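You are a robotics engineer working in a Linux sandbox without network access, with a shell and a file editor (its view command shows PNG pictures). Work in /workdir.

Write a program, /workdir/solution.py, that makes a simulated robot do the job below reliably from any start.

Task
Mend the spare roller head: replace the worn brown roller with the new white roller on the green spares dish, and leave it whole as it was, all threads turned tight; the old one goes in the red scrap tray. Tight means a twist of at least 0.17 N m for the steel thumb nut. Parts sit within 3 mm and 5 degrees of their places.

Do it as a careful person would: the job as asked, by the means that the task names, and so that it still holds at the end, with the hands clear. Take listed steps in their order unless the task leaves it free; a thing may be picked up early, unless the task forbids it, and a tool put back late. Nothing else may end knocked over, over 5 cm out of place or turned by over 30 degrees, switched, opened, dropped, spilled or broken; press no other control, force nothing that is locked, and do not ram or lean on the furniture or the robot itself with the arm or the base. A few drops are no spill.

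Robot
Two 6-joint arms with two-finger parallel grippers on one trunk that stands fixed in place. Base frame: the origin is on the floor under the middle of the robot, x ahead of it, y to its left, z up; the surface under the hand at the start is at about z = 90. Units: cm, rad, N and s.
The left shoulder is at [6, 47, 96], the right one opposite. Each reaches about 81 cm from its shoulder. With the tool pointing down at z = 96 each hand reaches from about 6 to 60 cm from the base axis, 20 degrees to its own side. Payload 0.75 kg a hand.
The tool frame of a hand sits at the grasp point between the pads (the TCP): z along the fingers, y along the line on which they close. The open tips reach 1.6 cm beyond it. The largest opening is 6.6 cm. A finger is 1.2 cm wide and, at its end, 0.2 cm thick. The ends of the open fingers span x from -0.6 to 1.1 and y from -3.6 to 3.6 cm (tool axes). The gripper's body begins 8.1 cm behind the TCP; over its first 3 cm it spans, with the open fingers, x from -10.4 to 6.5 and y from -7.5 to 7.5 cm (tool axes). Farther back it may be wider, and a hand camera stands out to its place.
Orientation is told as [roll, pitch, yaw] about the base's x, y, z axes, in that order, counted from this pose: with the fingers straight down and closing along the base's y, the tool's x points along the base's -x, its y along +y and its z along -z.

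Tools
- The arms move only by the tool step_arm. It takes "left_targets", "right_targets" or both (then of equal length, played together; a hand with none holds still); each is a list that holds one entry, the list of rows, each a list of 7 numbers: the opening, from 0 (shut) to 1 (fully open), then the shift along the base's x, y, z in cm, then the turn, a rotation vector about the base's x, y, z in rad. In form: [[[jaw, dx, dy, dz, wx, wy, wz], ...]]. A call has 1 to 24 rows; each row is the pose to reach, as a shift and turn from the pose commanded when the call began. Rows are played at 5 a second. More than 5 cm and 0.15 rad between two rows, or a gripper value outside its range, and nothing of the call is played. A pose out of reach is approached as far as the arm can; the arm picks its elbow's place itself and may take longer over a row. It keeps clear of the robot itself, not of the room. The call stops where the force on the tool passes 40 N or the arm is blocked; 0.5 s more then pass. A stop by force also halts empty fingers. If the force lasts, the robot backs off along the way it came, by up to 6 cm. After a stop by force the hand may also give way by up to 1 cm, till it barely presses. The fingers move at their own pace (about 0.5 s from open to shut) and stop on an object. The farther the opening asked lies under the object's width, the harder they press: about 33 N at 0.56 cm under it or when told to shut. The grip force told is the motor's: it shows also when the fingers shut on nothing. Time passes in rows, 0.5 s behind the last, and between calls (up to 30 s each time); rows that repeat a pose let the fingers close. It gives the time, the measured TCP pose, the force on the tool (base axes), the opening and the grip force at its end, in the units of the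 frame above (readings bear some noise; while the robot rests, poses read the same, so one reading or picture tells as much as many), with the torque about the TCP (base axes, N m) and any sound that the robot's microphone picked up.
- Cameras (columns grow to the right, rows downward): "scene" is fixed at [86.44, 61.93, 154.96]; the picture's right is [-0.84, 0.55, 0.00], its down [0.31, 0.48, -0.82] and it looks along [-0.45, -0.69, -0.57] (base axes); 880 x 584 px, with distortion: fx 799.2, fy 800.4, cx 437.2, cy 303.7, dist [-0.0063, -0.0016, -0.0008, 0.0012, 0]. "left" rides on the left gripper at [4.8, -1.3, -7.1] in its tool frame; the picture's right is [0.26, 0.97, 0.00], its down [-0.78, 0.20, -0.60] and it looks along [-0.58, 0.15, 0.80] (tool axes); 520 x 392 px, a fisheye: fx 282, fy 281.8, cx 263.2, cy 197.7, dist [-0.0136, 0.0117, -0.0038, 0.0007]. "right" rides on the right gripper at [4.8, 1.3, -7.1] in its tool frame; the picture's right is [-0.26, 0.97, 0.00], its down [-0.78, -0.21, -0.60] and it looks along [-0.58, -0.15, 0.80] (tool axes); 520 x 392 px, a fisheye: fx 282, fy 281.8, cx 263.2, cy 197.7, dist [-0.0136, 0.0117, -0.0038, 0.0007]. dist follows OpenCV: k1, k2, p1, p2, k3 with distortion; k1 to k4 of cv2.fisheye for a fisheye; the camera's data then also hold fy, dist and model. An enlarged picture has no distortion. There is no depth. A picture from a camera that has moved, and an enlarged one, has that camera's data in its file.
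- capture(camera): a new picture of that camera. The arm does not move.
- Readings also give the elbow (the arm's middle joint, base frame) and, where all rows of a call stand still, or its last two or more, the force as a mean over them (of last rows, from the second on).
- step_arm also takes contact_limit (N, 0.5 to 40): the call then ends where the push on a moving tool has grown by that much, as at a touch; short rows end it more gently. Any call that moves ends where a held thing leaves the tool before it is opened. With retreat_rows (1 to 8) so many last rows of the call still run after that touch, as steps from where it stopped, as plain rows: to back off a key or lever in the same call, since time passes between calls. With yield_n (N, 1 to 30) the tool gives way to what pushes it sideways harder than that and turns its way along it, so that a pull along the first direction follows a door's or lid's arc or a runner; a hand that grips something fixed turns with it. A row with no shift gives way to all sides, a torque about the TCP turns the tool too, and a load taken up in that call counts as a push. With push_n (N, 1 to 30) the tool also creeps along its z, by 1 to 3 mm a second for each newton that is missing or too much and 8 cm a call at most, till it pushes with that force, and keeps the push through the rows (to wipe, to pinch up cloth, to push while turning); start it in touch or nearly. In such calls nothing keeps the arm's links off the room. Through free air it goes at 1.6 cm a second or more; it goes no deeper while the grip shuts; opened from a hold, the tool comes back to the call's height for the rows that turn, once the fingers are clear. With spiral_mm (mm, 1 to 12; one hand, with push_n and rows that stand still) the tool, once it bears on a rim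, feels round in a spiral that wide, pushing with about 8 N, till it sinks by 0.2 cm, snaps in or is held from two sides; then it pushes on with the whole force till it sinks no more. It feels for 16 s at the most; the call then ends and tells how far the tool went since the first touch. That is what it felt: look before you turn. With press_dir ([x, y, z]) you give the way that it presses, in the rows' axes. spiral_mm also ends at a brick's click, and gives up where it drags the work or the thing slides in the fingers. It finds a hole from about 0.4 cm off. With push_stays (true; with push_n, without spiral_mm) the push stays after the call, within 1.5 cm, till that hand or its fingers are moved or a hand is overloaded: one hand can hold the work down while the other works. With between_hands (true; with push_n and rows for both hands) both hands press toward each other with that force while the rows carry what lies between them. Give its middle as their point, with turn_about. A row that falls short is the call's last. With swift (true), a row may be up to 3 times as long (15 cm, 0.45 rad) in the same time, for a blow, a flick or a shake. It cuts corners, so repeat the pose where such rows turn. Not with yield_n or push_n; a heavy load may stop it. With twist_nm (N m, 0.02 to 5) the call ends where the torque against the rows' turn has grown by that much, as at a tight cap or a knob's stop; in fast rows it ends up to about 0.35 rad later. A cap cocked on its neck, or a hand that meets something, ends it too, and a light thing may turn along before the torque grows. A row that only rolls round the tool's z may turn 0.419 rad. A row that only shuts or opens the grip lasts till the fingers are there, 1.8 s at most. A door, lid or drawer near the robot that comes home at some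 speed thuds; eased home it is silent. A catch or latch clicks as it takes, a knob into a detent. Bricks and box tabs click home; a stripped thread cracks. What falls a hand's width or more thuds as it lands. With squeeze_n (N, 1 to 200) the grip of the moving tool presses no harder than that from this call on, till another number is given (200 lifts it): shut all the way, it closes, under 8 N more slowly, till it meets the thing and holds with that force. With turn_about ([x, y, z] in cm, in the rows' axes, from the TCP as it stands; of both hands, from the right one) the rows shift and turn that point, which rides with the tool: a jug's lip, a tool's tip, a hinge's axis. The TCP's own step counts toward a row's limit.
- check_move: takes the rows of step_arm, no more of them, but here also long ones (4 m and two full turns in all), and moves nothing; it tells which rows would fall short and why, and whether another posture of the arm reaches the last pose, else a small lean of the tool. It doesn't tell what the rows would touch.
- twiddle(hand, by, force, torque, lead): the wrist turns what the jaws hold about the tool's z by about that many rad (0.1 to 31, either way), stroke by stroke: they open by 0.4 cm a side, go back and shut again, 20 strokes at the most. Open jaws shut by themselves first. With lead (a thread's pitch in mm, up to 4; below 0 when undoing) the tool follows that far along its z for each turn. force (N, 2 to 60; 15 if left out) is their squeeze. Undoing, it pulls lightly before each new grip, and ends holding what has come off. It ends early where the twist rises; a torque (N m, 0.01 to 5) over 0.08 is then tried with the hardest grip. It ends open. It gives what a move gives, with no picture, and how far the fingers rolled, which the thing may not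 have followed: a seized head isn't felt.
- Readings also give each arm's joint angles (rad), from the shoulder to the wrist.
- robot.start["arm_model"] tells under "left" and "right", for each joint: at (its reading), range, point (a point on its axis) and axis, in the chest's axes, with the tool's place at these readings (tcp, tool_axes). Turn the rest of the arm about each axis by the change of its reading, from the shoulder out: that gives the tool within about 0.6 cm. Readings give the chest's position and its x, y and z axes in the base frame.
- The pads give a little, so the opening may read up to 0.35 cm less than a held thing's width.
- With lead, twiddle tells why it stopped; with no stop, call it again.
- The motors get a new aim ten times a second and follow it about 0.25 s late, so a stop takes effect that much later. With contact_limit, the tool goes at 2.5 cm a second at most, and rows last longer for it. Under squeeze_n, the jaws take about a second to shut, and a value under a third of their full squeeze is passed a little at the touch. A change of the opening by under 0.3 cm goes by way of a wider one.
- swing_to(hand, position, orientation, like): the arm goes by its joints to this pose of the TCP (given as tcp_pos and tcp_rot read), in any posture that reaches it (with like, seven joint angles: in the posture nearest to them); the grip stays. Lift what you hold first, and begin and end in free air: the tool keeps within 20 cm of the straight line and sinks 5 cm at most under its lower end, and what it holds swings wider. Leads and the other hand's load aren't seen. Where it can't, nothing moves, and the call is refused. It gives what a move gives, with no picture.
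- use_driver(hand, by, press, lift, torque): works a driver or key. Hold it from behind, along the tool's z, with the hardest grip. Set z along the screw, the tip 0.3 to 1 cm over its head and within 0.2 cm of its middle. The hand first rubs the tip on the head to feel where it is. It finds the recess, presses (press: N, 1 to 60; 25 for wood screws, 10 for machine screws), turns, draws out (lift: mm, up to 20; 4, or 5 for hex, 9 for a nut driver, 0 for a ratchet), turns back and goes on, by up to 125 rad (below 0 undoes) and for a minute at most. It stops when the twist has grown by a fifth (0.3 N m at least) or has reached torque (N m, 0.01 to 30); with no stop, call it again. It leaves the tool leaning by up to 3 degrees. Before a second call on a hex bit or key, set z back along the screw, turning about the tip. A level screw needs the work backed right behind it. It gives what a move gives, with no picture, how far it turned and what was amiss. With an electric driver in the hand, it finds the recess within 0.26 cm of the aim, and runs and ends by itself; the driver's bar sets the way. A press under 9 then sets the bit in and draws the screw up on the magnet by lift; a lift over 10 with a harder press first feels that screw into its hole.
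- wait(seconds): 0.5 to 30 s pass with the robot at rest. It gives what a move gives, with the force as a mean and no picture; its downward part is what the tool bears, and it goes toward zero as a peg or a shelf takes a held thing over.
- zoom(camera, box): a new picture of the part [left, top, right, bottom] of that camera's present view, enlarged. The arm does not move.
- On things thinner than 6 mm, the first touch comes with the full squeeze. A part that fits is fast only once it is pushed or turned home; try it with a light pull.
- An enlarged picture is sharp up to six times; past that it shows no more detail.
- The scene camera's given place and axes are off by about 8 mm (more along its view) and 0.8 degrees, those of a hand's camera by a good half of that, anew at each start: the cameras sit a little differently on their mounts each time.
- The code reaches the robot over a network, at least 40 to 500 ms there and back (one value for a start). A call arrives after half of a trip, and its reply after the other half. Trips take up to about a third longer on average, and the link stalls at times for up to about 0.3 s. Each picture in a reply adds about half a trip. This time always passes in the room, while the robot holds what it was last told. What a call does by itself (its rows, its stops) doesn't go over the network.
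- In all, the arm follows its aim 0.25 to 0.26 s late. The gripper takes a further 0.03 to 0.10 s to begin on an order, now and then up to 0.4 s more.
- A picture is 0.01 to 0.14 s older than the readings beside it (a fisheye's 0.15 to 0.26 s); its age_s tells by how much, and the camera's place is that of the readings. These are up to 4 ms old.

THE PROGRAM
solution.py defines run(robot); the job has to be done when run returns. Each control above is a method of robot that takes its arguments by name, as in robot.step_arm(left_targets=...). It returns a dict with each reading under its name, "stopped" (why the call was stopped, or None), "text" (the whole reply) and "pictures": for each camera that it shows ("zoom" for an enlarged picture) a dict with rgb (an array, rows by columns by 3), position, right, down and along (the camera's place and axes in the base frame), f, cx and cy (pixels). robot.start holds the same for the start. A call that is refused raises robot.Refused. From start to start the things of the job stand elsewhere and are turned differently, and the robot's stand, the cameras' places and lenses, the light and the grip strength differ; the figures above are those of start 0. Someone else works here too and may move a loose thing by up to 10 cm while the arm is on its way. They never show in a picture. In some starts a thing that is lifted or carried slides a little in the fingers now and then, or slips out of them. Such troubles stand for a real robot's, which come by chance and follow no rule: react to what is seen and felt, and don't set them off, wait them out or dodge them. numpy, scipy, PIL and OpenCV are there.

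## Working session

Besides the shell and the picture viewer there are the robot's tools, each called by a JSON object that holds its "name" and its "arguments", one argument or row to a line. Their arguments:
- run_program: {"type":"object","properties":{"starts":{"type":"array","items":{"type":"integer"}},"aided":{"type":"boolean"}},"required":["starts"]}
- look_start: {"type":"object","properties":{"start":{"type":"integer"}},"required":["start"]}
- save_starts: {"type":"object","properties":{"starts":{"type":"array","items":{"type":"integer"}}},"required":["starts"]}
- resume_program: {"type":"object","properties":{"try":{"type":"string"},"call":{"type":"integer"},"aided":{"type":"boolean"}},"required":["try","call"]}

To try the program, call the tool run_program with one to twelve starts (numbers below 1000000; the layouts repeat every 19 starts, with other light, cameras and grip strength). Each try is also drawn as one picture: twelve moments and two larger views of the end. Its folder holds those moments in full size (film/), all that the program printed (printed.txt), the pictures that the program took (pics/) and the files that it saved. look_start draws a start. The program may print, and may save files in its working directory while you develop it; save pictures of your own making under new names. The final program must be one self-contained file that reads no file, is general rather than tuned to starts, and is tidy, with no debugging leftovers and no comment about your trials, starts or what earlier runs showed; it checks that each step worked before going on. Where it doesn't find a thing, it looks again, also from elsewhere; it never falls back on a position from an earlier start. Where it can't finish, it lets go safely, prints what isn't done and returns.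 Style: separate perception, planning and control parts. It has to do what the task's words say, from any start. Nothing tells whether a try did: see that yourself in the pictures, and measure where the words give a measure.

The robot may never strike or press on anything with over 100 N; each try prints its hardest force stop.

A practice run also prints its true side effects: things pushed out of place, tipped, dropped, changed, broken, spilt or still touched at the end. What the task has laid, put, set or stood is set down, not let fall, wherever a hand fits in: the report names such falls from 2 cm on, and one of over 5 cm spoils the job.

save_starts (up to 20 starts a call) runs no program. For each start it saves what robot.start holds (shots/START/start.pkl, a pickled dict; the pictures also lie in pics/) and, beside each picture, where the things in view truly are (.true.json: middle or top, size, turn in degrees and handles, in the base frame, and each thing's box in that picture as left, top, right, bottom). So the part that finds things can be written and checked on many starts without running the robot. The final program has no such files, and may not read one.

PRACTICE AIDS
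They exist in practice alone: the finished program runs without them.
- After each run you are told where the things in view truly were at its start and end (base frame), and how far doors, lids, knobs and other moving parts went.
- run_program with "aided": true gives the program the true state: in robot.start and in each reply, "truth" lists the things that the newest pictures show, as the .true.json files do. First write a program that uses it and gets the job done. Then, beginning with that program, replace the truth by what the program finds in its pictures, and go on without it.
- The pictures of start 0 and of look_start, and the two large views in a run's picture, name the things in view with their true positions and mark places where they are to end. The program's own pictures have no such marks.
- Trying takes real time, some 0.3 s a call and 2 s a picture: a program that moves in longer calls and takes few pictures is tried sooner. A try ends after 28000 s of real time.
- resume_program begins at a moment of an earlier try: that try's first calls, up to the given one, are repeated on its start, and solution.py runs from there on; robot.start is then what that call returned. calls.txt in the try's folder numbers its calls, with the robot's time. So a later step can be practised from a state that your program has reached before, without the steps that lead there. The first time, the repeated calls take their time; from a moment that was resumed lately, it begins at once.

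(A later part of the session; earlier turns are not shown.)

```bash
cd /workdir/dev; wc -l m*.py x_*.py; cat build.sh; cat m10_geometry.py m20_parts.py
```

```text
  221 m10_geometry.py
  129 m20_parts.py
  179 m30_fit.py
   75 m35_find.py
  120 m36_view.py
  173 m38_eye.py
  222 m40_plan.py
  319 m50_arm.py
  319 m60_hand.py
  243 m70_job.py
   13 mont.py
   49 x_common.py
    1 x_short.py
 2063 total
#!/bin/bash
# build.sh [extra.py]: concatenates the modules (and an experiment) into solution.py
cd /workdir/dev; cat m[0-9]*.py $1 > ../solution.py; python3 -m py_compile ../solution.py && echo built
from functools import partial

import cv2
import numpy as np
from scipy.optimize import least_squares
from scipy.spatial import ConvexHull
from scipy.spatial.transform import Rotation

# ======================================================================================
# Geometry. Lengths are in cm, angles in rad; a pose is a 4 x 4 matrix.
# ======================================================================================

UP = np.array([0.0, 0.0, 1.0])
TOOL_DOWN = np.diag([-1.0, 1.0, -1.0])


def turn(vector):
    return Rotation.from_rotvec(vector).as_matrix()


def turn_vector(matrix):
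    return Rotation.from_matrix(matrix).as_rotvec()


def pose(position=(0, 0, 0), rotation=None):
    result = np.eye(4)
    result[:3, 3] = position
    if rotation is not None:
        result[:3, :3] = rotation
    return result


def upright(x, y, z, yaw=0.0):
    return pose((x, y, z), turn(UP * yaw))


def inverse(p):
    return pose(-p[:3, :3].T @ p[:3, 3], p[:3, :3].T)


def apply(p, points):
    return np.asarray(points, float) @ p[:3, :3].T + p[:3, 3]


def nudge(vector):
    """The pose for a shift and a rotation vector, given as six numbers."""
    return pose(vector[:3], turn(vector[3:]))


def as_vector(p):
    return np.r_[p[:3, 3], turn_vector(p[:3, :3])]


def adjoint(p):
    """The matrix that carries a small shift and turn from a pose's own frame to its parent's."""
    rotation = p[:3, :3]
    return np.block([[rotation, np.cross(p[:3, 3], rotation.T).T], [np.zeros((3, 3)), rotation]])


def unit(v):
    return v / np.maximum(np.linalg.norm(v, axis=-1, keepdims=True), 1e-12)


def wrap(angle, period=2 * np.pi):
    return (angle + period / 2) % period - period / 2


def yaw_of(p):
    return np.arctan2(p[1, 0], p[0, 0])


def tilt_of(p):
    return np.arccos(np.clip(p[2, 2], -1, 1))


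def pose_error(target, actual):
    """Shift and turn, in the base's axes, that lead from one pose to another."""
    return np.r_[target[:3, 3] - actual[:3, 3], turn_vector(target[:3, :3] @ actual[:3, :3].T)]


def shifted(p, error):
    return pose(p[:3, 3] + error[:3], turn(error[3:]) @ p[:3, :3])


def raised(p, height):
    return pose(UP * height) @ p


def levelled(p):
    return upright(*p[:3, 3], yaw_of(p))


# ======================================================================================
# Shapes: solids that yield their edges, block sight lines and tell how far off they are
# ======================================================================================


def line_samples(a, b, spacing):
    a, b = np.asarray(a, float), np.asarray(b, float)
    count = max(2, int(np.linalg.norm(b - a) / spacing))
    share = (np.arange(count)[:, None] + 0.5) / count
    return a + share * (b - a), np.tile(unit(b - a), (count, 1))


def circle_samples(centre, radius, spacing):
    count = max(12, int(2 * np.pi * radius / spacing))
    angle = np.arange(count) * 2 * np.pi / count
    cos, sin, zero = np.cos(angle), np.sin(angle), np.zeros(count)
    return np.c_[cos, sin, zero] * radius + centre, np.c_[-sin, cos, zero]


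class Cylinder:
    """An upright cylinder; `edges` names those that show: top, foot, sides."""

    def __init__(self, x, y, radius, foot, top, edges="top foot sides", opaque=True):
        self.centre, self.radius, self.foot, self.top = np.array([x, y], float), radius, foot, top
        self.edges, self.opaque = edges, opaque

    def samples(self, eye, spacing):
        found = [circle_samples((*self.centre, z), self.radius, spacing)
                 for name, z in (("top", self.top), ("foot", self.foot)) if name in self.edges]
        to_eye = eye[:2] - self.centre
        distance = np.linalg.norm(to_eye)
        if "sides" in self.edges and distance > 1.3 * self.radius:
            for sign in (-1, 1):
                angle = np.arctan2(to_eye[1], to_eye[0]) + sign * np.arccos(self.radius / distance)
                rim = self.centre + self.radius * np.array([np.cos(angle), np.sin(angle)])
                found.append(line_samples((*rim, self.foot), (*rim, self.top), spacing))
        return found

    def blocks(self, points, eye, margin):
        ray = eye - points
        start = points[:, :2] - self.centre
        a = (ray[:, :2] ** 2).sum(1) + 1e-12
        b = (start * ray[:, :2]).sum(1)
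        root = b * b - a * ((start ** 2).sum(1) - max(self.radius + margin, 0) ** 2)
        half = np.sqrt(np.maximum(root, 0))
        rise = np.where(np.abs(ray[:, 2]) < 1e-9, 1e-9, ray[:, 2])
        low, high = (self.foot - margin - points[:, 2]) / rise, (self.top + margin - points[:, 2]) / rise
        enter = np.maximum(np.maximum((-b - half) / a, np.minimum(low, high)), 0)
        leave = np.minimum(np.minimum((-b + half) / a, np.maximum(low, high)), 1)
        return (root > 0) & (enter < leave)

    def distance(self, points):
        return np.maximum(np.linalg.norm(points[..., :2] - self.centre, axis=-1) - self.radius, points[..., 2] - self.top)


class Hull:
    """The convex hull of some corners; `lines` are the edges that show."""

    def __init__(self, corners, lines=(), opaque=True):
        self.planes = np.unique(ConvexHull(corners).equations.round(9), axis=0)
        self.lines, self.opaque = lines, opaque

    def samples(self, eye, spacing):
        return [line_samples(a, b, spacing) for a, b in self.lines]

    def blocks(self, points, eye, margin):
        outside = points @ self.planes[:, :3].T + self.planes[:, 3] - margin
        rate = (eye - points) @ self.planes[:, :3].T
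        rate = np.where(np.abs(rate) < 1e-9, 1e-9, rate)
        crossing = -outside / rate
        enter = np.where(rate < 0, crossing, 0).max(1).clip(min=0)
        leave = np.where(rate > 0, crossing, 1).min(1).clip(max=1)
        return enter < leave

    def distance(self, points):
        return (points @ self.planes[:, :3].T + self.planes[:, 3]).max(-1)


def prism(outline, foot, top, edges="top foot sides", opaque=True):
    low, high = [(*p, foot) for p in outline], [(*p, top) for p in outline]
    lines = []
    for name, ring in (("top", high), ("foot", low)):
        if name in edges:
            lines += zip(ring, ring[1:] + ring[:1])
    if "sides" in edges:
        lines += zip(low, high)
    return Hull(low + high, lines, opaque)


def slab(half_x, half_y, foot, top, **options):
    outline = [(half_x, half_y), (-half_x, half_y), (-half_x, -half_y), (half_x, -half_y)]
    return prism(outline, foot, top, **options)


def ring(x, y, radius, z):
    return Cylinder(x, y, radius, z, z, "top", opaque=False)


def hidden(points, eye, solids, margin):
    blocked = np.zeros(len(points), bool)
    for solid in solids:
        if solid.opaque:
            blocked |= solid.blocks(points, eye, margin)
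    return blocked


def room(points, bodies):
    """How far each point is from the nearest of some bodies, given as (solids, pose)."""
    distances = []
    for solids, place in bodies:
        local = apply(inverse(place), points)
        distances += [solid.distance(local) for solid in solids]
    return np.min(distances, axis=0)


def visible_edges(solids, place, others, spacing):
    """Points and tangents, in the body's frame, of the edges that a camera at the origin sees.

    `others` lists (solids, pose in the camera's frame, margin) of what may stand in front.
    """
    eye = inverse(place)[:3, 3]
    found = [(p, t, np.full(len(p), 100 * i + j)) for i, solid in enumerate(solids)
             for j, (p, t) in enumerate(solid.samples(eye, spacing))]
    points, tangents, groups = (np.concatenate(column) for column in zip(*found))
    keep = ~hidden(points, eye, solids, -0.03)
    for other, other_place, margin in others:
        back = inverse(other_place)
        keep &= ~hidden(apply(back @ place, points), back[:3, 3], other, margin)
    return points[keep], tangents[keep], groups[keep]


# ======================================================================================
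# The things of the job. Each has its origin in the middle of its underside, z up.
# The head's x points at its raceway, its y along the line of the two studs.
# ======================================================================================

BENCH_Z = 90.0
STUD_Y, STUD_TOP = 5.2, 8.4
PIN_CIRCLE, PIN_TOP = 2.1, 6.3
PINS = [PIN_CIRCLE * np.array([np.cos(a), np.sin(a)]) for a in np.radians([180, 60, -60])]
ROLLER_SEAT, PLATE_SEAT, COVER_SEAT, NUT_SEAT = 3.6, 5.8, 6.5, 7.4
TRAY_FLOOR, BLOCK_TOP = 0.4, 3.0
FULL_OPENING = 6.6
PAD = np.array([0.35, 0, 1.2])  # the middle of the finger pads, in the tool's frame


def head_shape():
    solids = [slab(4.444, 6.702, 0.39, 2.906), Cylinder(0, 0, 2.893, 3.1, 3.56)]
    for y in (-STUD_Y, STUD_Y):
        solids += [Cylinder(0, y, 0.695, 2.95, COVER_SEAT), Cylinder(0, y, 0.28, COVER_SEAT, STUD_TOP, "top sides")]
    angles = np.linspace(-1.13, 1.13, 9)
    for a, b in zip(angles, angles[1:]):
        corners = ((3.318, a), (4.191, a), (4.191, b), (3.318, b))
        solids.append(prism([(r * np.cos(t), r * np.sin(t)) for r, t in corners], 2.95, 5.145, "top foot"))
    return solids + [Cylinder(x, y, 0.22, ROLLER_SEAT, PIN_TOP, "top sides") for x, y in PINS]


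def roller_shape(x=0.0, y=0.0, z=0.0):
    return [Cylinder(x, y, 0.8, z, z + 2.2), ring(x, y, 0.3, z + 2.2)]


def plate_shape(x=0.0, y=0.0, z=0.0):
    holes = [ring(x + dx, y + dy, 0.352, z + 0.556) for dx, dy in PINS]
    return [Cylinder(x, y, 2.905, z, z + 0.556), Cylinder(x, y, 0.794, z + 0.556, z + 1.915), *holes]


def cover_shape(x=0.0, y=0.0, z=0.0):
    return [slab(2.7, 6.6, z, z + 0.9, opaque=False), ring(x, y, 0.92, z + 0.9)]


def nut_shape(x=0.0, y=0.0, z=0.0):
    return [Cylinder(x, y, 0.74, z, z + 0.52, "foot sides"), Cylinder(x, y, 1.227, z + 0.52, z + 1.6),
            ring(x, y, 0.32, z + 1.6)]


def tray_shape():
    return [slab(3.5, 4.5, 0, 2.5, edges="top foot"), slab(3.15, 4.15, 2.4, 2.5, edges="top", opaque=False)]


def tray_walls():
    corners = np.array([(3.5, 4.5), (-3.5, 4.5), (-3.5, -4.5), (3.5, -4.5), (3.5, 4.5)])
    return [prism([a, b, 0.9 * b, 0.9 * a], 0, 2.5) for a, b in zip(corners, corners[1:])]


def finger_shape(opening):
    """Both fingers in the tool's frame, with the edges that stand out in the hand camera."""
    solids = []
    for side in (-1, 1):
        def at(x, y, z):
            return x, side * (opening / 2 + y), z
        far, near, outer = at(-0.104, -0.01, 1.6), at(0.884, -0.01, 1.6), at(0.884, 0.152, 1.6)
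        far_end, outer_end = at(-1.897, 0.491, -3.4), at(1.464, 1.53, -1.4)
        corners = [far, near, outer, at(-0.104, 0.152, 1.6), at(-2.614, 0.691, -5.4), at(2.237, 0.691, -5.4),
                   at(2.237, 3.367, -5.4), at(-2.614, 3.367, -5.4)]
        solids.append(Hull(corners, [(far, far_end), (far, near), (near, outer), (outer, outer_end)]))
        profile = ((2.2, -3.0), (3.3, -4.3), (3.4, -5.2), (2.6, -6.3), (2.6, -8.0), (-2.6, -8.0), (-2.6, -5.4))
        solids.append(Hull([at(x, y, z) for x, z in profile for y in (0.7, 2.9)]))
    return solids


def hand_outline(opening):
    """Points on the outside of a hand, in the tool's frame: fingers, rail and the two cameras."""
    tips, knuckles = np.array([(-0.1, 0.15, 1.6), (0.88, 0.15, 1.6)]), np.array([(-2.6, 3.4, -5.4), (3.4, 3.4, -5.0)])
    finger = np.concatenate([tips + share * (knuckles - tips) for share in (0, 0.1, 0.2, 0.35, 0.5, 0.75, 1)])
    finger[:, 1] += opening / 2
    rail = [(x, y, -8.1) for x in (-3.4, -1.1, 1.1, 3.4) for y in np.linspace(-7.5, 7.5, 7)]
    cameras = [(x, y, z) for x, z in ((6.5, -7.6), (4.8, -6.6), (-7.5, -9.8), (-10.4, -10.8)) for y in (-2.4, 0, 2.4)]
    return np.concatenate([finger, finger * (1, -1, 1), rail, cameras])


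class Part:
    """A loose part: where it belongs on the head, and where it is.

    It is either `seated`, `rise` above its seat, or at `place`; `lost` tells that it has to be sought near there.
    A grip is the height of the pads' middle over the part's underside, and the width between them.
    `tilts` are the angles from upright at which it can be laid down; `turn_period` is 0 if it is round.
    """

    turn_period, contrast = 0.0, 1.0

    def __init__(self, x, y, seated=True):
        self.seat = pose((x, y, self.seat_z))
        self.seated, self.rise, self.place, self.lost = seated, 0.0, None, False

    def stance(self, tilt):
        """The part's pose on a level surface, tipped about its y, with its middle over the origin."""
        rotation = turn((0, tilt, 0))
        rims = np.concatenate([points for solid in self.shape() for points, _ in solid.samples(UP, 0.1)])
        return pose((-np.sin(tilt) * self.height / 2, 0, -(rims @ rotation[2]).min()), rotation)

    def middle(self, place):
        return apply(place, UP * self.height / 2)


class Nut(Part):
    name, shape = "thumb nut", staticmethod(nut_shape)
    radius, height, seat_z, entry_z = 1.25, 1.6, NUT_SEAT, STUD_TOP
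    top_grip, side_grip, tilts = (0.9, 2.45), (1.06, 2.45), (0, np.pi / 2, np.pi)


class Cover(Part):
    name, shape = "cover", staticmethod(cover_shape)
    radius, height, seat_z, entry_z = 7.1, 0.9, COVER_SEAT, STUD_TOP
    top_grip, side_grip, tilts = (0.55, 5.4), (0.45, 5.4), (0,)
    turn_period, contrast = np.pi, 2.5


class Plate(Part):
    name, shape = "rotor plate", staticmethod(plate_shape)
    radius, height, seat_z, entry_z = 2.9, 1.9, PLATE_SEAT, PIN_TOP
    top_grip, side_grip, tilts = (1.2, 1.6), (0.3, 5.8), (0, 1.0, 2.57, np.pi)
    turn_period = 2 * np.pi / 3


class Roller(Part):
    name, shape = "roller", staticmethod(roller_shape)
    radius, height, seat_z, entry_z = 0.8, 2.2, ROLLER_SEAT, PIN_TOP
    top_grip, side_grip, tilts = (1.2, 1.6), (1.1, 1.6), (0, np.pi / 2)
```

```bash
cd /workdir/dev; cat m30_fit.py m35_find.py m36_view.py
```

```text
# ======================================================================================
# Perception: pictures, and fitting a shape's edges to them
# ======================================================================================


class Picture:
    """One picture with its lens; `place` is the camera's pose as the robot reads it."""

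    def __init__(self, data, contrast=1.0):
        self.rgb = np.ascontiguousarray(data["rgb"])
        self.height, self.width = self.rgb.shape[:2]
        self.focal = np.array([data["f"], data.get("fy", data["f"])], float)
        self.centre = np.array([data["cx"], data["cy"]], float) - 0.5
        self.model, self.dist = data.get("model"), data.get("dist")
        axes = Rotation.from_matrix(np.c_[data["right"], data["down"], data["along"]]).as_matrix()
        self.place = pose(data["position"], axes)
        self.tones = contrast * cv2.GaussianBlur(np.sqrt(self.rgb.astype(np.float32) + 8), (0, 0), 0.7)

    def project(self, points):
        """Pixels of points that are given in the camera's frame."""
        xy, depth = points[..., :2], points[..., 2:]
        if self.model == "fisheye":
            radius = np.linalg.norm(xy, axis=-1, keepdims=True) + 1e-12
            angle = np.arctan2(radius, depth)
            flat = xy / radius * angle * np.polyval([*self.dist[::-1], 1], np.minimum(angle, 1.4) ** 2)
        else:
            flat = xy / np.maximum(depth, 1e-3)
            if self.model == "radial":
                k1, k2, p1, p2, k3 = self.dist
                u, v = flat[..., 0].clip(-2, 2), flat[..., 1].clip(-2, 2)
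                r2 = u * u + v * v
                gain = 1 + r2 * (k1 + r2 * (k2 + r2 * k3))
                flat = np.stack([u * gain + 2 * p1 * u * v + p2 * (r2 + 2 * u * u),
                                 v * gain + p1 * (r2 + 2 * v * v) + 2 * p2 * u * v], -1)
        return flat * self.focal + self.centre

    def rays(self, pixels):
        """Unit sight lines, in the camera's frame, through pixels."""
        flat = (np.asarray(pixels, float) - self.centre) / self.focal
        if self.model != "fisheye":
            return unit(np.concatenate([flat, np.ones_like(flat[..., :1])], -1))
        bent = np.linalg.norm(flat, axis=-1, keepdims=True)
        angle = bent
        for _ in range(4):
            angle = bent / np.polyval([*self.dist[::-1], 1], angle ** 2)
        return np.concatenate([unit(flat) * np.sin(angle), np.cos(angle)], -1)

    def contains(self, pixels, border=3):
        inside = (pixels >= border).all(-1) & (pixels < np.array([self.width, self.height]) - border).all(-1)
        if self.model == "fisheye":
            inside &= np.linalg.norm((pixels - self.centre) / self.focal, axis=-1) < 1.0
        return inside

    def sample(self, image, pixels):
        grid = pixels.astype(np.float32)
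        return cv2.remap(image, grid[..., 0], grid[..., 1], cv2.INTER_LINEAR, borderMode=cv2.BORDER_REPLICATE)

    def edge_lines(self, place, points, tangents):
        """Pixels and unit normals of a body's edge points."""
        pixels = self.project(apply(place, points))
        along = unit(self.project(apply(place, points + 0.01 * tangents)) - pixels)
        return pixels, along[:, ::-1] * (1, -1)

    def edge_profiles(self, pixels, normals, reach):
        """How much of an edge lies at each step along each normal, from 0 to 1, and exactly where."""
        steps = np.arange(-reach - 2, reach + 3)
        line = pixels[:, None] + steps[None, :, None] * normals[:, None]
        along = normals[:, None, ::-1] * (1, -1)
        strips = [self.sample(self.tones, line + k * along) for k in (-1.5, 0, 1.5)]
        mean = sum(strips) / 3
        across = np.linalg.norm(mean[:, 2:] - mean[:, :-2], axis=-1) / 2
        lengthwise = np.linalg.norm(strips[2] - strips[0], axis=-1)[:, 1:-1] / 3
        before, here, after = across[:, :-2], across[:, 1:-1], across[:, 2:]
        clean = np.maximum(here - 1.5 * lengthwise[:, 1:-1], 0)
        strength = clean ** 2 / (clean ** 2 + 0.2 ** 2) * ((here >= before) & (here > after))
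        shift = (before - after) / np.minimum(2 * (before - 2 * here + after), -1e-6)
        return strength, steps[2:-2] + shift.clip(-0.5, 0.5)


class Fit:
    """A body's pose in the camera's frame; `support` is the share of its edges that was found."""

    def __init__(self, place, support, count, covariance):
        self.place, self.support, self.count, self.covariance = place, support, count, covariance


def fit_edges(pictures, solids, place, prior, spread, others=(), reach=0.02, spacing=0.2):
    """Refine a body's pose in the camera's frame from pictures that share that frame.

    `spread` is how far the pose may lie from `prior`, as six standard deviations in the body's
    frame or as a covariance; `reach` is the angle of view within which edges are first sought.
    """
    spread = np.asarray(spread, float)
    stiffness = np.diag(spread ** -2) if spread.ndim == 1 else np.linalg.inv(spread)
    finest = 0.8 / max(picture.focal[0] for picture in pictures)
    widths = list(np.geomspace(max(reach / 2, finest), finest, 5)) + [finest]
    for width in widths:
        points, tangents, groups = visible_edges(solids, place, others, spacing)
        targets = []
        for picture in pictures:
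            pixels, normals = picture.edge_lines(place, points, tangents)
            seen = picture.contains(pixels)
            if seen.any():
                sigma = max(width * picture.focal[0], 0.8)
                profile = picture.edge_profiles(pixels[seen], normals[seen], int(2.5 * sigma + 2))
                share = 1 / np.sqrt(np.bincount(groups[seen])[groups[seen]])
                targets.append((picture, points[seen], pixels[seen], normals[seen], sigma, share, *profile))
        support = count = 0
        for _ in range(3):
            matrix, gradient = stiffness.copy(), -stiffness @ as_vector(inverse(prior) @ place)
            support = count = 0
            for picture, seen, pixels, normals, sigma, share, strength, offsets in targets:
                now = picture.project(apply(place, seen))
                moved = [picture.project(apply(place @ nudge(1e-4 * axis), seen)) for axis in np.eye(6)]
                slope = np.stack([((m - now) * normals).sum(1) * 1e4 for m in moved], 1)
                misses = offsets - ((now - pixels) * normals).sum(1)[:, None]
                belief = strength * np.exp(-0.5 * (misses / sigma) ** 2)
                total = belief.sum(1)
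                miss = (belief * misses).sum(1) / (total + 1e-9)
                weight = total / (total + 0.15) * share / sigma ** 2
                matrix += slope.T @ (slope * weight[:, None])
                gradient += slope.T @ (weight * miss)
                support += (strength * np.exp(-0.5 * (misses / (1.5 * sigma)) ** 2)).max(1).sum()
                count += len(seen)
            place = place @ nudge(np.linalg.solve(matrix, gradient))
    return Fit(place, support / max(count, 1), count, np.linalg.inv(matrix))


def edge_maps(picture, blur):
    """For each of eight directions, how near every pixel is to an edge with that normal."""
    dx, dy = (cv2.Sobel(picture.tones, cv2.CV_32F, *order) / 8 for order in ((1, 0), (0, 1)))
    xx, xy, yy = (cv2.blur((a * b).sum(-1), (3, 3)) for a, b in ((dx, dx), (dx, dy), (dy, dy)))
    maps = []
    for angle in np.arange(8) * np.pi / 8:
        c, s = np.cos(angle), np.sin(angle)
        across, lengthwise = c * c * xx + 2 * c * s * xy + s * s * yy, s * s * xx - 2 * c * s * xy + c * c * yy
        clean = np.maximum(across - 4 * lengthwise, 0).astype(np.float32)
        maps.append(cv2.GaussianBlur(clean / (clean + 0.25 ** 2), (0, 0), blur))
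    return maps


def search_edges(picture, solids, guesses, doubt, others=(), keep=6, spacing=0.35, blur=1.5, up=None):
    """Slide each guessed pose over the picture, by up to `doubt` across the view; return the likeliest poses.

    With `up`, the vertical in the camera's frame, the body keeps its height; else it swings about the camera.
    """
    pad = 160
    maps = [np.pad(m, pad) for m in edge_maps(picture, blur)]
    found = []
    for place in guesses:
        points, tangents, _ = visible_edges(solids, place, others, spacing)
        pixels, normals = picture.edge_lines(place, points, tangents)
        seen = picture.contains(pixels)
        if seen.sum() < 8:
            continue
        middle = apply(place, points[seen].mean(0))
        span = min(int(picture.focal[0] * doubt / np.linalg.norm(middle)) + 1, pad)
        size = 2 * span + 1
        bins = np.round(np.arctan2(normals[seen, 1], normals[seen, 0]) * 8 / np.pi).astype(int) % 8
        score = np.zeros((size, size), np.float32)
        for (u, v), k in zip(np.round(pixels[seen]).astype(int) + pad - span, bins):
            score += maps[k][v:v + size, u:u + size]
        for _ in range(2):
            row, column = np.unravel_index(score.argmax(), score.shape)
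            ray = picture.rays(picture.project(middle) + (column - span, row - span))
            if up is None:
                slide = pose(rotation=turn(np.cross(unit(middle), ray)))
            else:
                slide = pose(ray * (middle @ up) / min(ray @ up, -0.05) - middle)
            found.append((score[row, column], seen.sum(), slide @ place))
            cv2.circle(score, (int(column), int(row)), 6, 0, -1)
    usual = 0.7 * max([count for _, count, _ in found], default=0)
    best, apart = [], 0.05 if up is None else 0.6
    for _, _, place in sorted(found, key=lambda item: -item[0] / max(item[1], usual)):
        if len(best) < keep and all(np.abs(place - other).max() > apart for other in best):
            best.append(place)
    return best


def best_fit(fits):
    return max(fits, key=lambda fit: fit.support)


def fit_fingers(picture, guess):
    """The tool's pose in its camera's frame, from the outline of the open fingers."""
    shape = finger_shape(FULL_OPENING)
    guesses = [raised(guess, depth) for depth in np.arange(-2.4, 2.5, 0.4)]
    spread = (0.7, 0.7, 1.0, 0.007, 0.007, 0.007)
    return best_fit(fit_edges([picture], shape, place, guess, spread, reach=0.03, spacing=0.08)
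                    for place in search_edges(picture, shape, guesses, 1.2, keep=5, spacing=0.15))


def fit_head(picture, solids, guess, pivot, others):
    """The head's pose near a guess; an error of the arm's reading turns the view about `pivot`."""
    spread = (2, 2, 2, 0.1, 0.1, 0.1)
    fit = fit_edges([picture], solids, guess, guess, spread, others)
    if fit.support < 0.45:
        turns = np.stack(np.meshgrid(*[(-0.06, 0, 0.06)] * 3), -1).reshape(-1, 3)
        guesses = [guess @ pose(pivot, turn(vector)) @ pose(-pivot) for vector in turns]
        fit = best_fit([fit] + [fit_edges([picture], solids, place, guess, spread, others, reach=0.04)
                                for place in search_edges(picture, solids, guesses, 1.8, others, keep=4)])
    return fit if fit.support > 0.35 and fit.count > 300 else None


def fit_part(picture, part, guess, up, doubt, others):
    """The pose of a part that rests within about `doubt` of a guess; `up` is the vertical in the camera's frame."""
    shape, axis = part.shape(), guess[:3, :3].T @ up
    vertical, level = np.outer(axis, axis), np.eye(3) - np.outer(axis, axis)
    spread = np.zeros((6, 6))
    spread[:3, :3], spread[3:, 3:] = doubt ** 2 * level + 0.25 ** 2 * vertical, 0.01 ** 2 * level + 0.25 ** 2 * vertical
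    middle = UP * part.height / 2
    guesses = [guess @ pose(middle, turn(axis * angle)) @ pose(-middle) for angle in (-0.24, -0.12, 0, 0.12, 0.24)]
    places = [guess] + search_edges(picture, shape, guesses, doubt, others, keep=3, spacing=0.1, up=up)
    return best_fit(fit_edges([picture], shape, place, guess, spread, others, spacing=0.08) for place in places)


def fit_on_seat(picture, part, seat, others):
    """The pose of a part somewhere on its pins or stud."""
    guesses = [seat @ pose(UP * rise) for rise in np.arange(0, part.entry_z - part.seat_z + 0.1, 0.25)]
    spread = (0.05, 0.05, 0.15, 0.004, 0.004, 0.004)
    return best_fit(fit_edges([picture], part.shape(), guess, guess, spread, others, reach=0.012, spacing=0.08)
                    for guess in guesses)


def fit_load(picture, part, hold, mount, others):
    """The pose of a part between the fingers, where it may have slid or swivelled from the pose `hold`."""
    shape, guess = part.shape(), mount @ hold
    spread = (0.3, 0.3, 0.2, 0.03, 0.03, 0.05)
    fit = fit_edges([picture], shape, guess, guess, spread, others, reach=0.04, spacing=0.08)
    if fit.support < 0.55:
        guesses = [mount @ pose(PAD + UP * slide, turn((0, swivel, 0))) @ pose(-PAD) @ hold
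                   for swivel in np.arange(-0.36, 0.4, 0.09) for slide in (-0.3, 0, 0.3, 0.6)]
        other = best_fit(fit_edges([picture], shape, place, place, spread, others, spacing=0.08)
                         for place in search_edges(picture, shape, guesses, 0.7, others, keep=5, spacing=0.1))
        fit = other if other.support > fit.support + 0.08 else fit
    return fit


def colour_of(picture, part, place, others):
    """The median colour of what shows of a part, or None if it is hidden."""
    points = visible_edges(part.shape(), place, others, 0.1)[0]
    pixels = picture.project(apply(place, 0.75 * points + 0.25 * UP * part.height / 2))
    pixels = pixels[picture.contains(pixels)]
    return np.median(picture.sample(picture.rgb, pixels[None])[0], axis=0) if len(pixels) > 20 else None


def is_brown(colour):
    return colour is not None and colour[2] < 0.5 * colour[0] and colour[1] > 0.45 * colour[0]


def is_white(colour):
    return colour is not None and colour.min() > max(0.62 * colour.max(), 90)


# ======================================================================================
# Perception: the bench as seen from above, and the search for things on it
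# ======================================================================================

CELL = 0.4
CELLS = np.stack(np.meshgrid(np.arange(14, 72, CELL), np.arange(-56, 68, CELL), [BENCH_Z], indexing="ij"), -1)[:, :, 0]


def share_near(mask, radius, inner=0.0):
    """For each cell, the share of the cells in a ring around it that the mask holds."""
    steps = np.arange(-int(radius / CELL), int(radius / CELL) + 1) * CELL
    distance = np.hypot(steps, steps[:, None])
    kernel = ((distance >= inner) & (distance <= radius)).astype(np.float32)
    return cv2.filter2D(mask.astype(np.float32), -1, kernel / kernel.sum(), borderType=cv2.BORDER_CONSTANT)


def distance_to(point):
    return np.linalg.norm(CELLS[..., :2] - np.asarray(point)[:2], axis=-1)


def peaks(score, least, apart, most):
    """The cells, best first and some way apart, where a score exceeds `least`."""
    found = []
    while len(found) < most and score.max() > least:
        found.append(CELLS[np.unravel_index(score.argmax(), score.shape)])
        score = np.where(distance_to(found[-1]) < apart, -np.inf, score)
    return found


def is_red(rgb):
    red, green, blue = np.moveaxis(rgb.astype(np.float32), -1, 0)
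    return (red > 1.5 * green) & (red > 1.5 * blue) & (red > 70)


class View:
    """A picture taken from the pose `camera`, laid out on the bench's cells; `others` may hide things in it."""

    def __init__(self, picture, camera, others):
        self.picture, self.camera, self.others = picture, camera, others
        points = apply(inverse(camera), CELLS)
        pixels = picture.project(points)
        self.seen = picture.contains(pixels) & (np.linalg.norm(points, axis=-1) < 1.8 * (camera[2, 3] - BENCH_Z))
        for solids, place, margin in others:
            back = inverse(place)
            self.seen[self.seen] = ~hidden(apply(back, points[self.seen]), back[:3, 3], solids, margin)
        self.colours = picture.sample(cv2.GaussianBlur(picture.rgb, (0, 0), 0.8), pixels)
        self.vivid = self.colours.min(-1) < 0.55 * self.colours.max(-1)
        self.bare = self.seen & self.bench_coloured()

    def bench_coloured(self):
        """Smooth cells that have the hue of the large pale surface, or are glare on it."""
        tones = np.log(self.colours.astype(np.float32) + 8)
        smooth = cv2.morphologyEx(tones, cv2.MORPH_GRADIENT, np.ones((3, 3))).max(-1) < 0.15
        pale = tones[self.seen & smooth & ~self.vivid & (self.colours.max(-1) > 120)]
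        if len(pale) < 100:
            return np.zeros_like(smooth)
        warmth = pale[:, 0] - pale[:, 2]
        change = tones - np.median(pale[warmth >= np.median(warmth)], axis=0)
        return smooth & (((np.ptp(change, axis=-1) < 0.1) & (change.min(-1) > -0.5)) | (change.min(-1) > -0.04))

    def on_bench(self):
        """The cells in view that bare bench surrounds."""
        inside, broad = np.zeros(self.bare.shape, np.uint8), share_near(self.bare, 2.0) > 0.9
        if broad.any():
            cv2.fillConvexPoly(inside, cv2.convexHull(cv2.findNonZero(broad.astype(np.uint8))), 1)
        return self.seen & (share_near(inside, 2.5) > 0.01)

    def spots(self, wanted, step):
        """One point for each square of the bench that holds some wanted cells in view."""
        points = CELLS[wanted & self.seen]
        _, square, counts = np.unique(points // step, axis=0, return_inverse=True, return_counts=True)
        return [points[square.ravel() == k].mean(0) for k in np.flatnonzero(counts > 8)]

    def scan(self, shape, stances, wanted, step, keep, **options):
        """The likeliest poses, in the base frame, of a body on the wanted cells."""
        back = inverse(self.camera)
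        guesses = [back @ pose(spot) @ stance for spot in self.spots(wanted, step) for stance in stances]
        places = search_edges(self.picture, shape, guesses, 0.7 * step, self.others, keep, up=back[:3, 2], **options)
        return [self.camera @ place for place in places]


def turned(stance, period, step):
    return [upright(0, 0, 0, yaw) @ stance for yaw in np.arange(0, max(period - 0.01, 0.01), step)]


def find_head(view, solids):
    """The pose, in the base frame, of the head: a dull block with bare bench around it."""
    fits = []
    for middle in peaks(share_near(view.on_bench() & ~view.bare & ~view.vivid, 4), 0.5, 10, 2):
        stances = turned(np.eye(4), np.pi, np.pi / 16)
        for block in view.scan(solids[:2], stances, distance_to(middle) < 4.5, 5.0, 3, spacing=0.5, blur=2.5):
            guesses = [inverse(view.camera) @ block @ upright(0, 0, 0, yaw) for yaw in (0, np.pi)]
            fits += [fit_head(view.picture, solids, guess, UP * BLOCK_TOP, view.others) for guess in guesses]
    merits = {(fit.support - 0.25) * fit.count: fit for fit in fits if fit}
    say('   find_head', np.round(sorted(merits)))
    return view.camera @ merits[max(merits)].place if max(merits, default=0) > 130 else None


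def find_tray(view):
    """The pose, in the base frame, of a red box of the tray's size."""
    red, shape, best = is_red(view.colours) & view.seen, tray_shape(), None
    for place in view.scan(shape, turned(np.eye(4), np.pi, np.pi / 16), share_near(red, 2.0) > 0.7, 4.0, 3, blur=2.0):
        guess = inverse(view.camera) @ place
        fit = fit_edges([view.picture], shape, guess, guess, (1, 1, 0.3, 0.01, 0.01, 0.2), view.others, reach=0.03)
        say('   tray fit %.2f %d' % (fit.support, fit.count), (view.camera @ fit.place)[:3, 3])
        if fit.support > 0.45 and fit.count > 120 and (best is None or fit.support > best.support):
            best = fit
    return None if best is None else levelled(view.camera @ best.place)


def likely_places(view, part):
    """Poses, in the base frame, at which a part may stand or lie on the bench."""
    places, wanted = [], share_near(view.bare | view.vivid, 4) > 0.15
    for tilt in part.tilts:
        period = 2 * np.pi if np.sin(tilt) > 0.1 else part.turn_period
        stances = turned(part.stance(tilt), period, min(np.pi / 8, 1.0 / part.radius))
        places += view.scan(part.shape(), stances, wanted, 5.0, 2 if tilt else 3, spacing=0.15, blur=0.9)
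    return places
```

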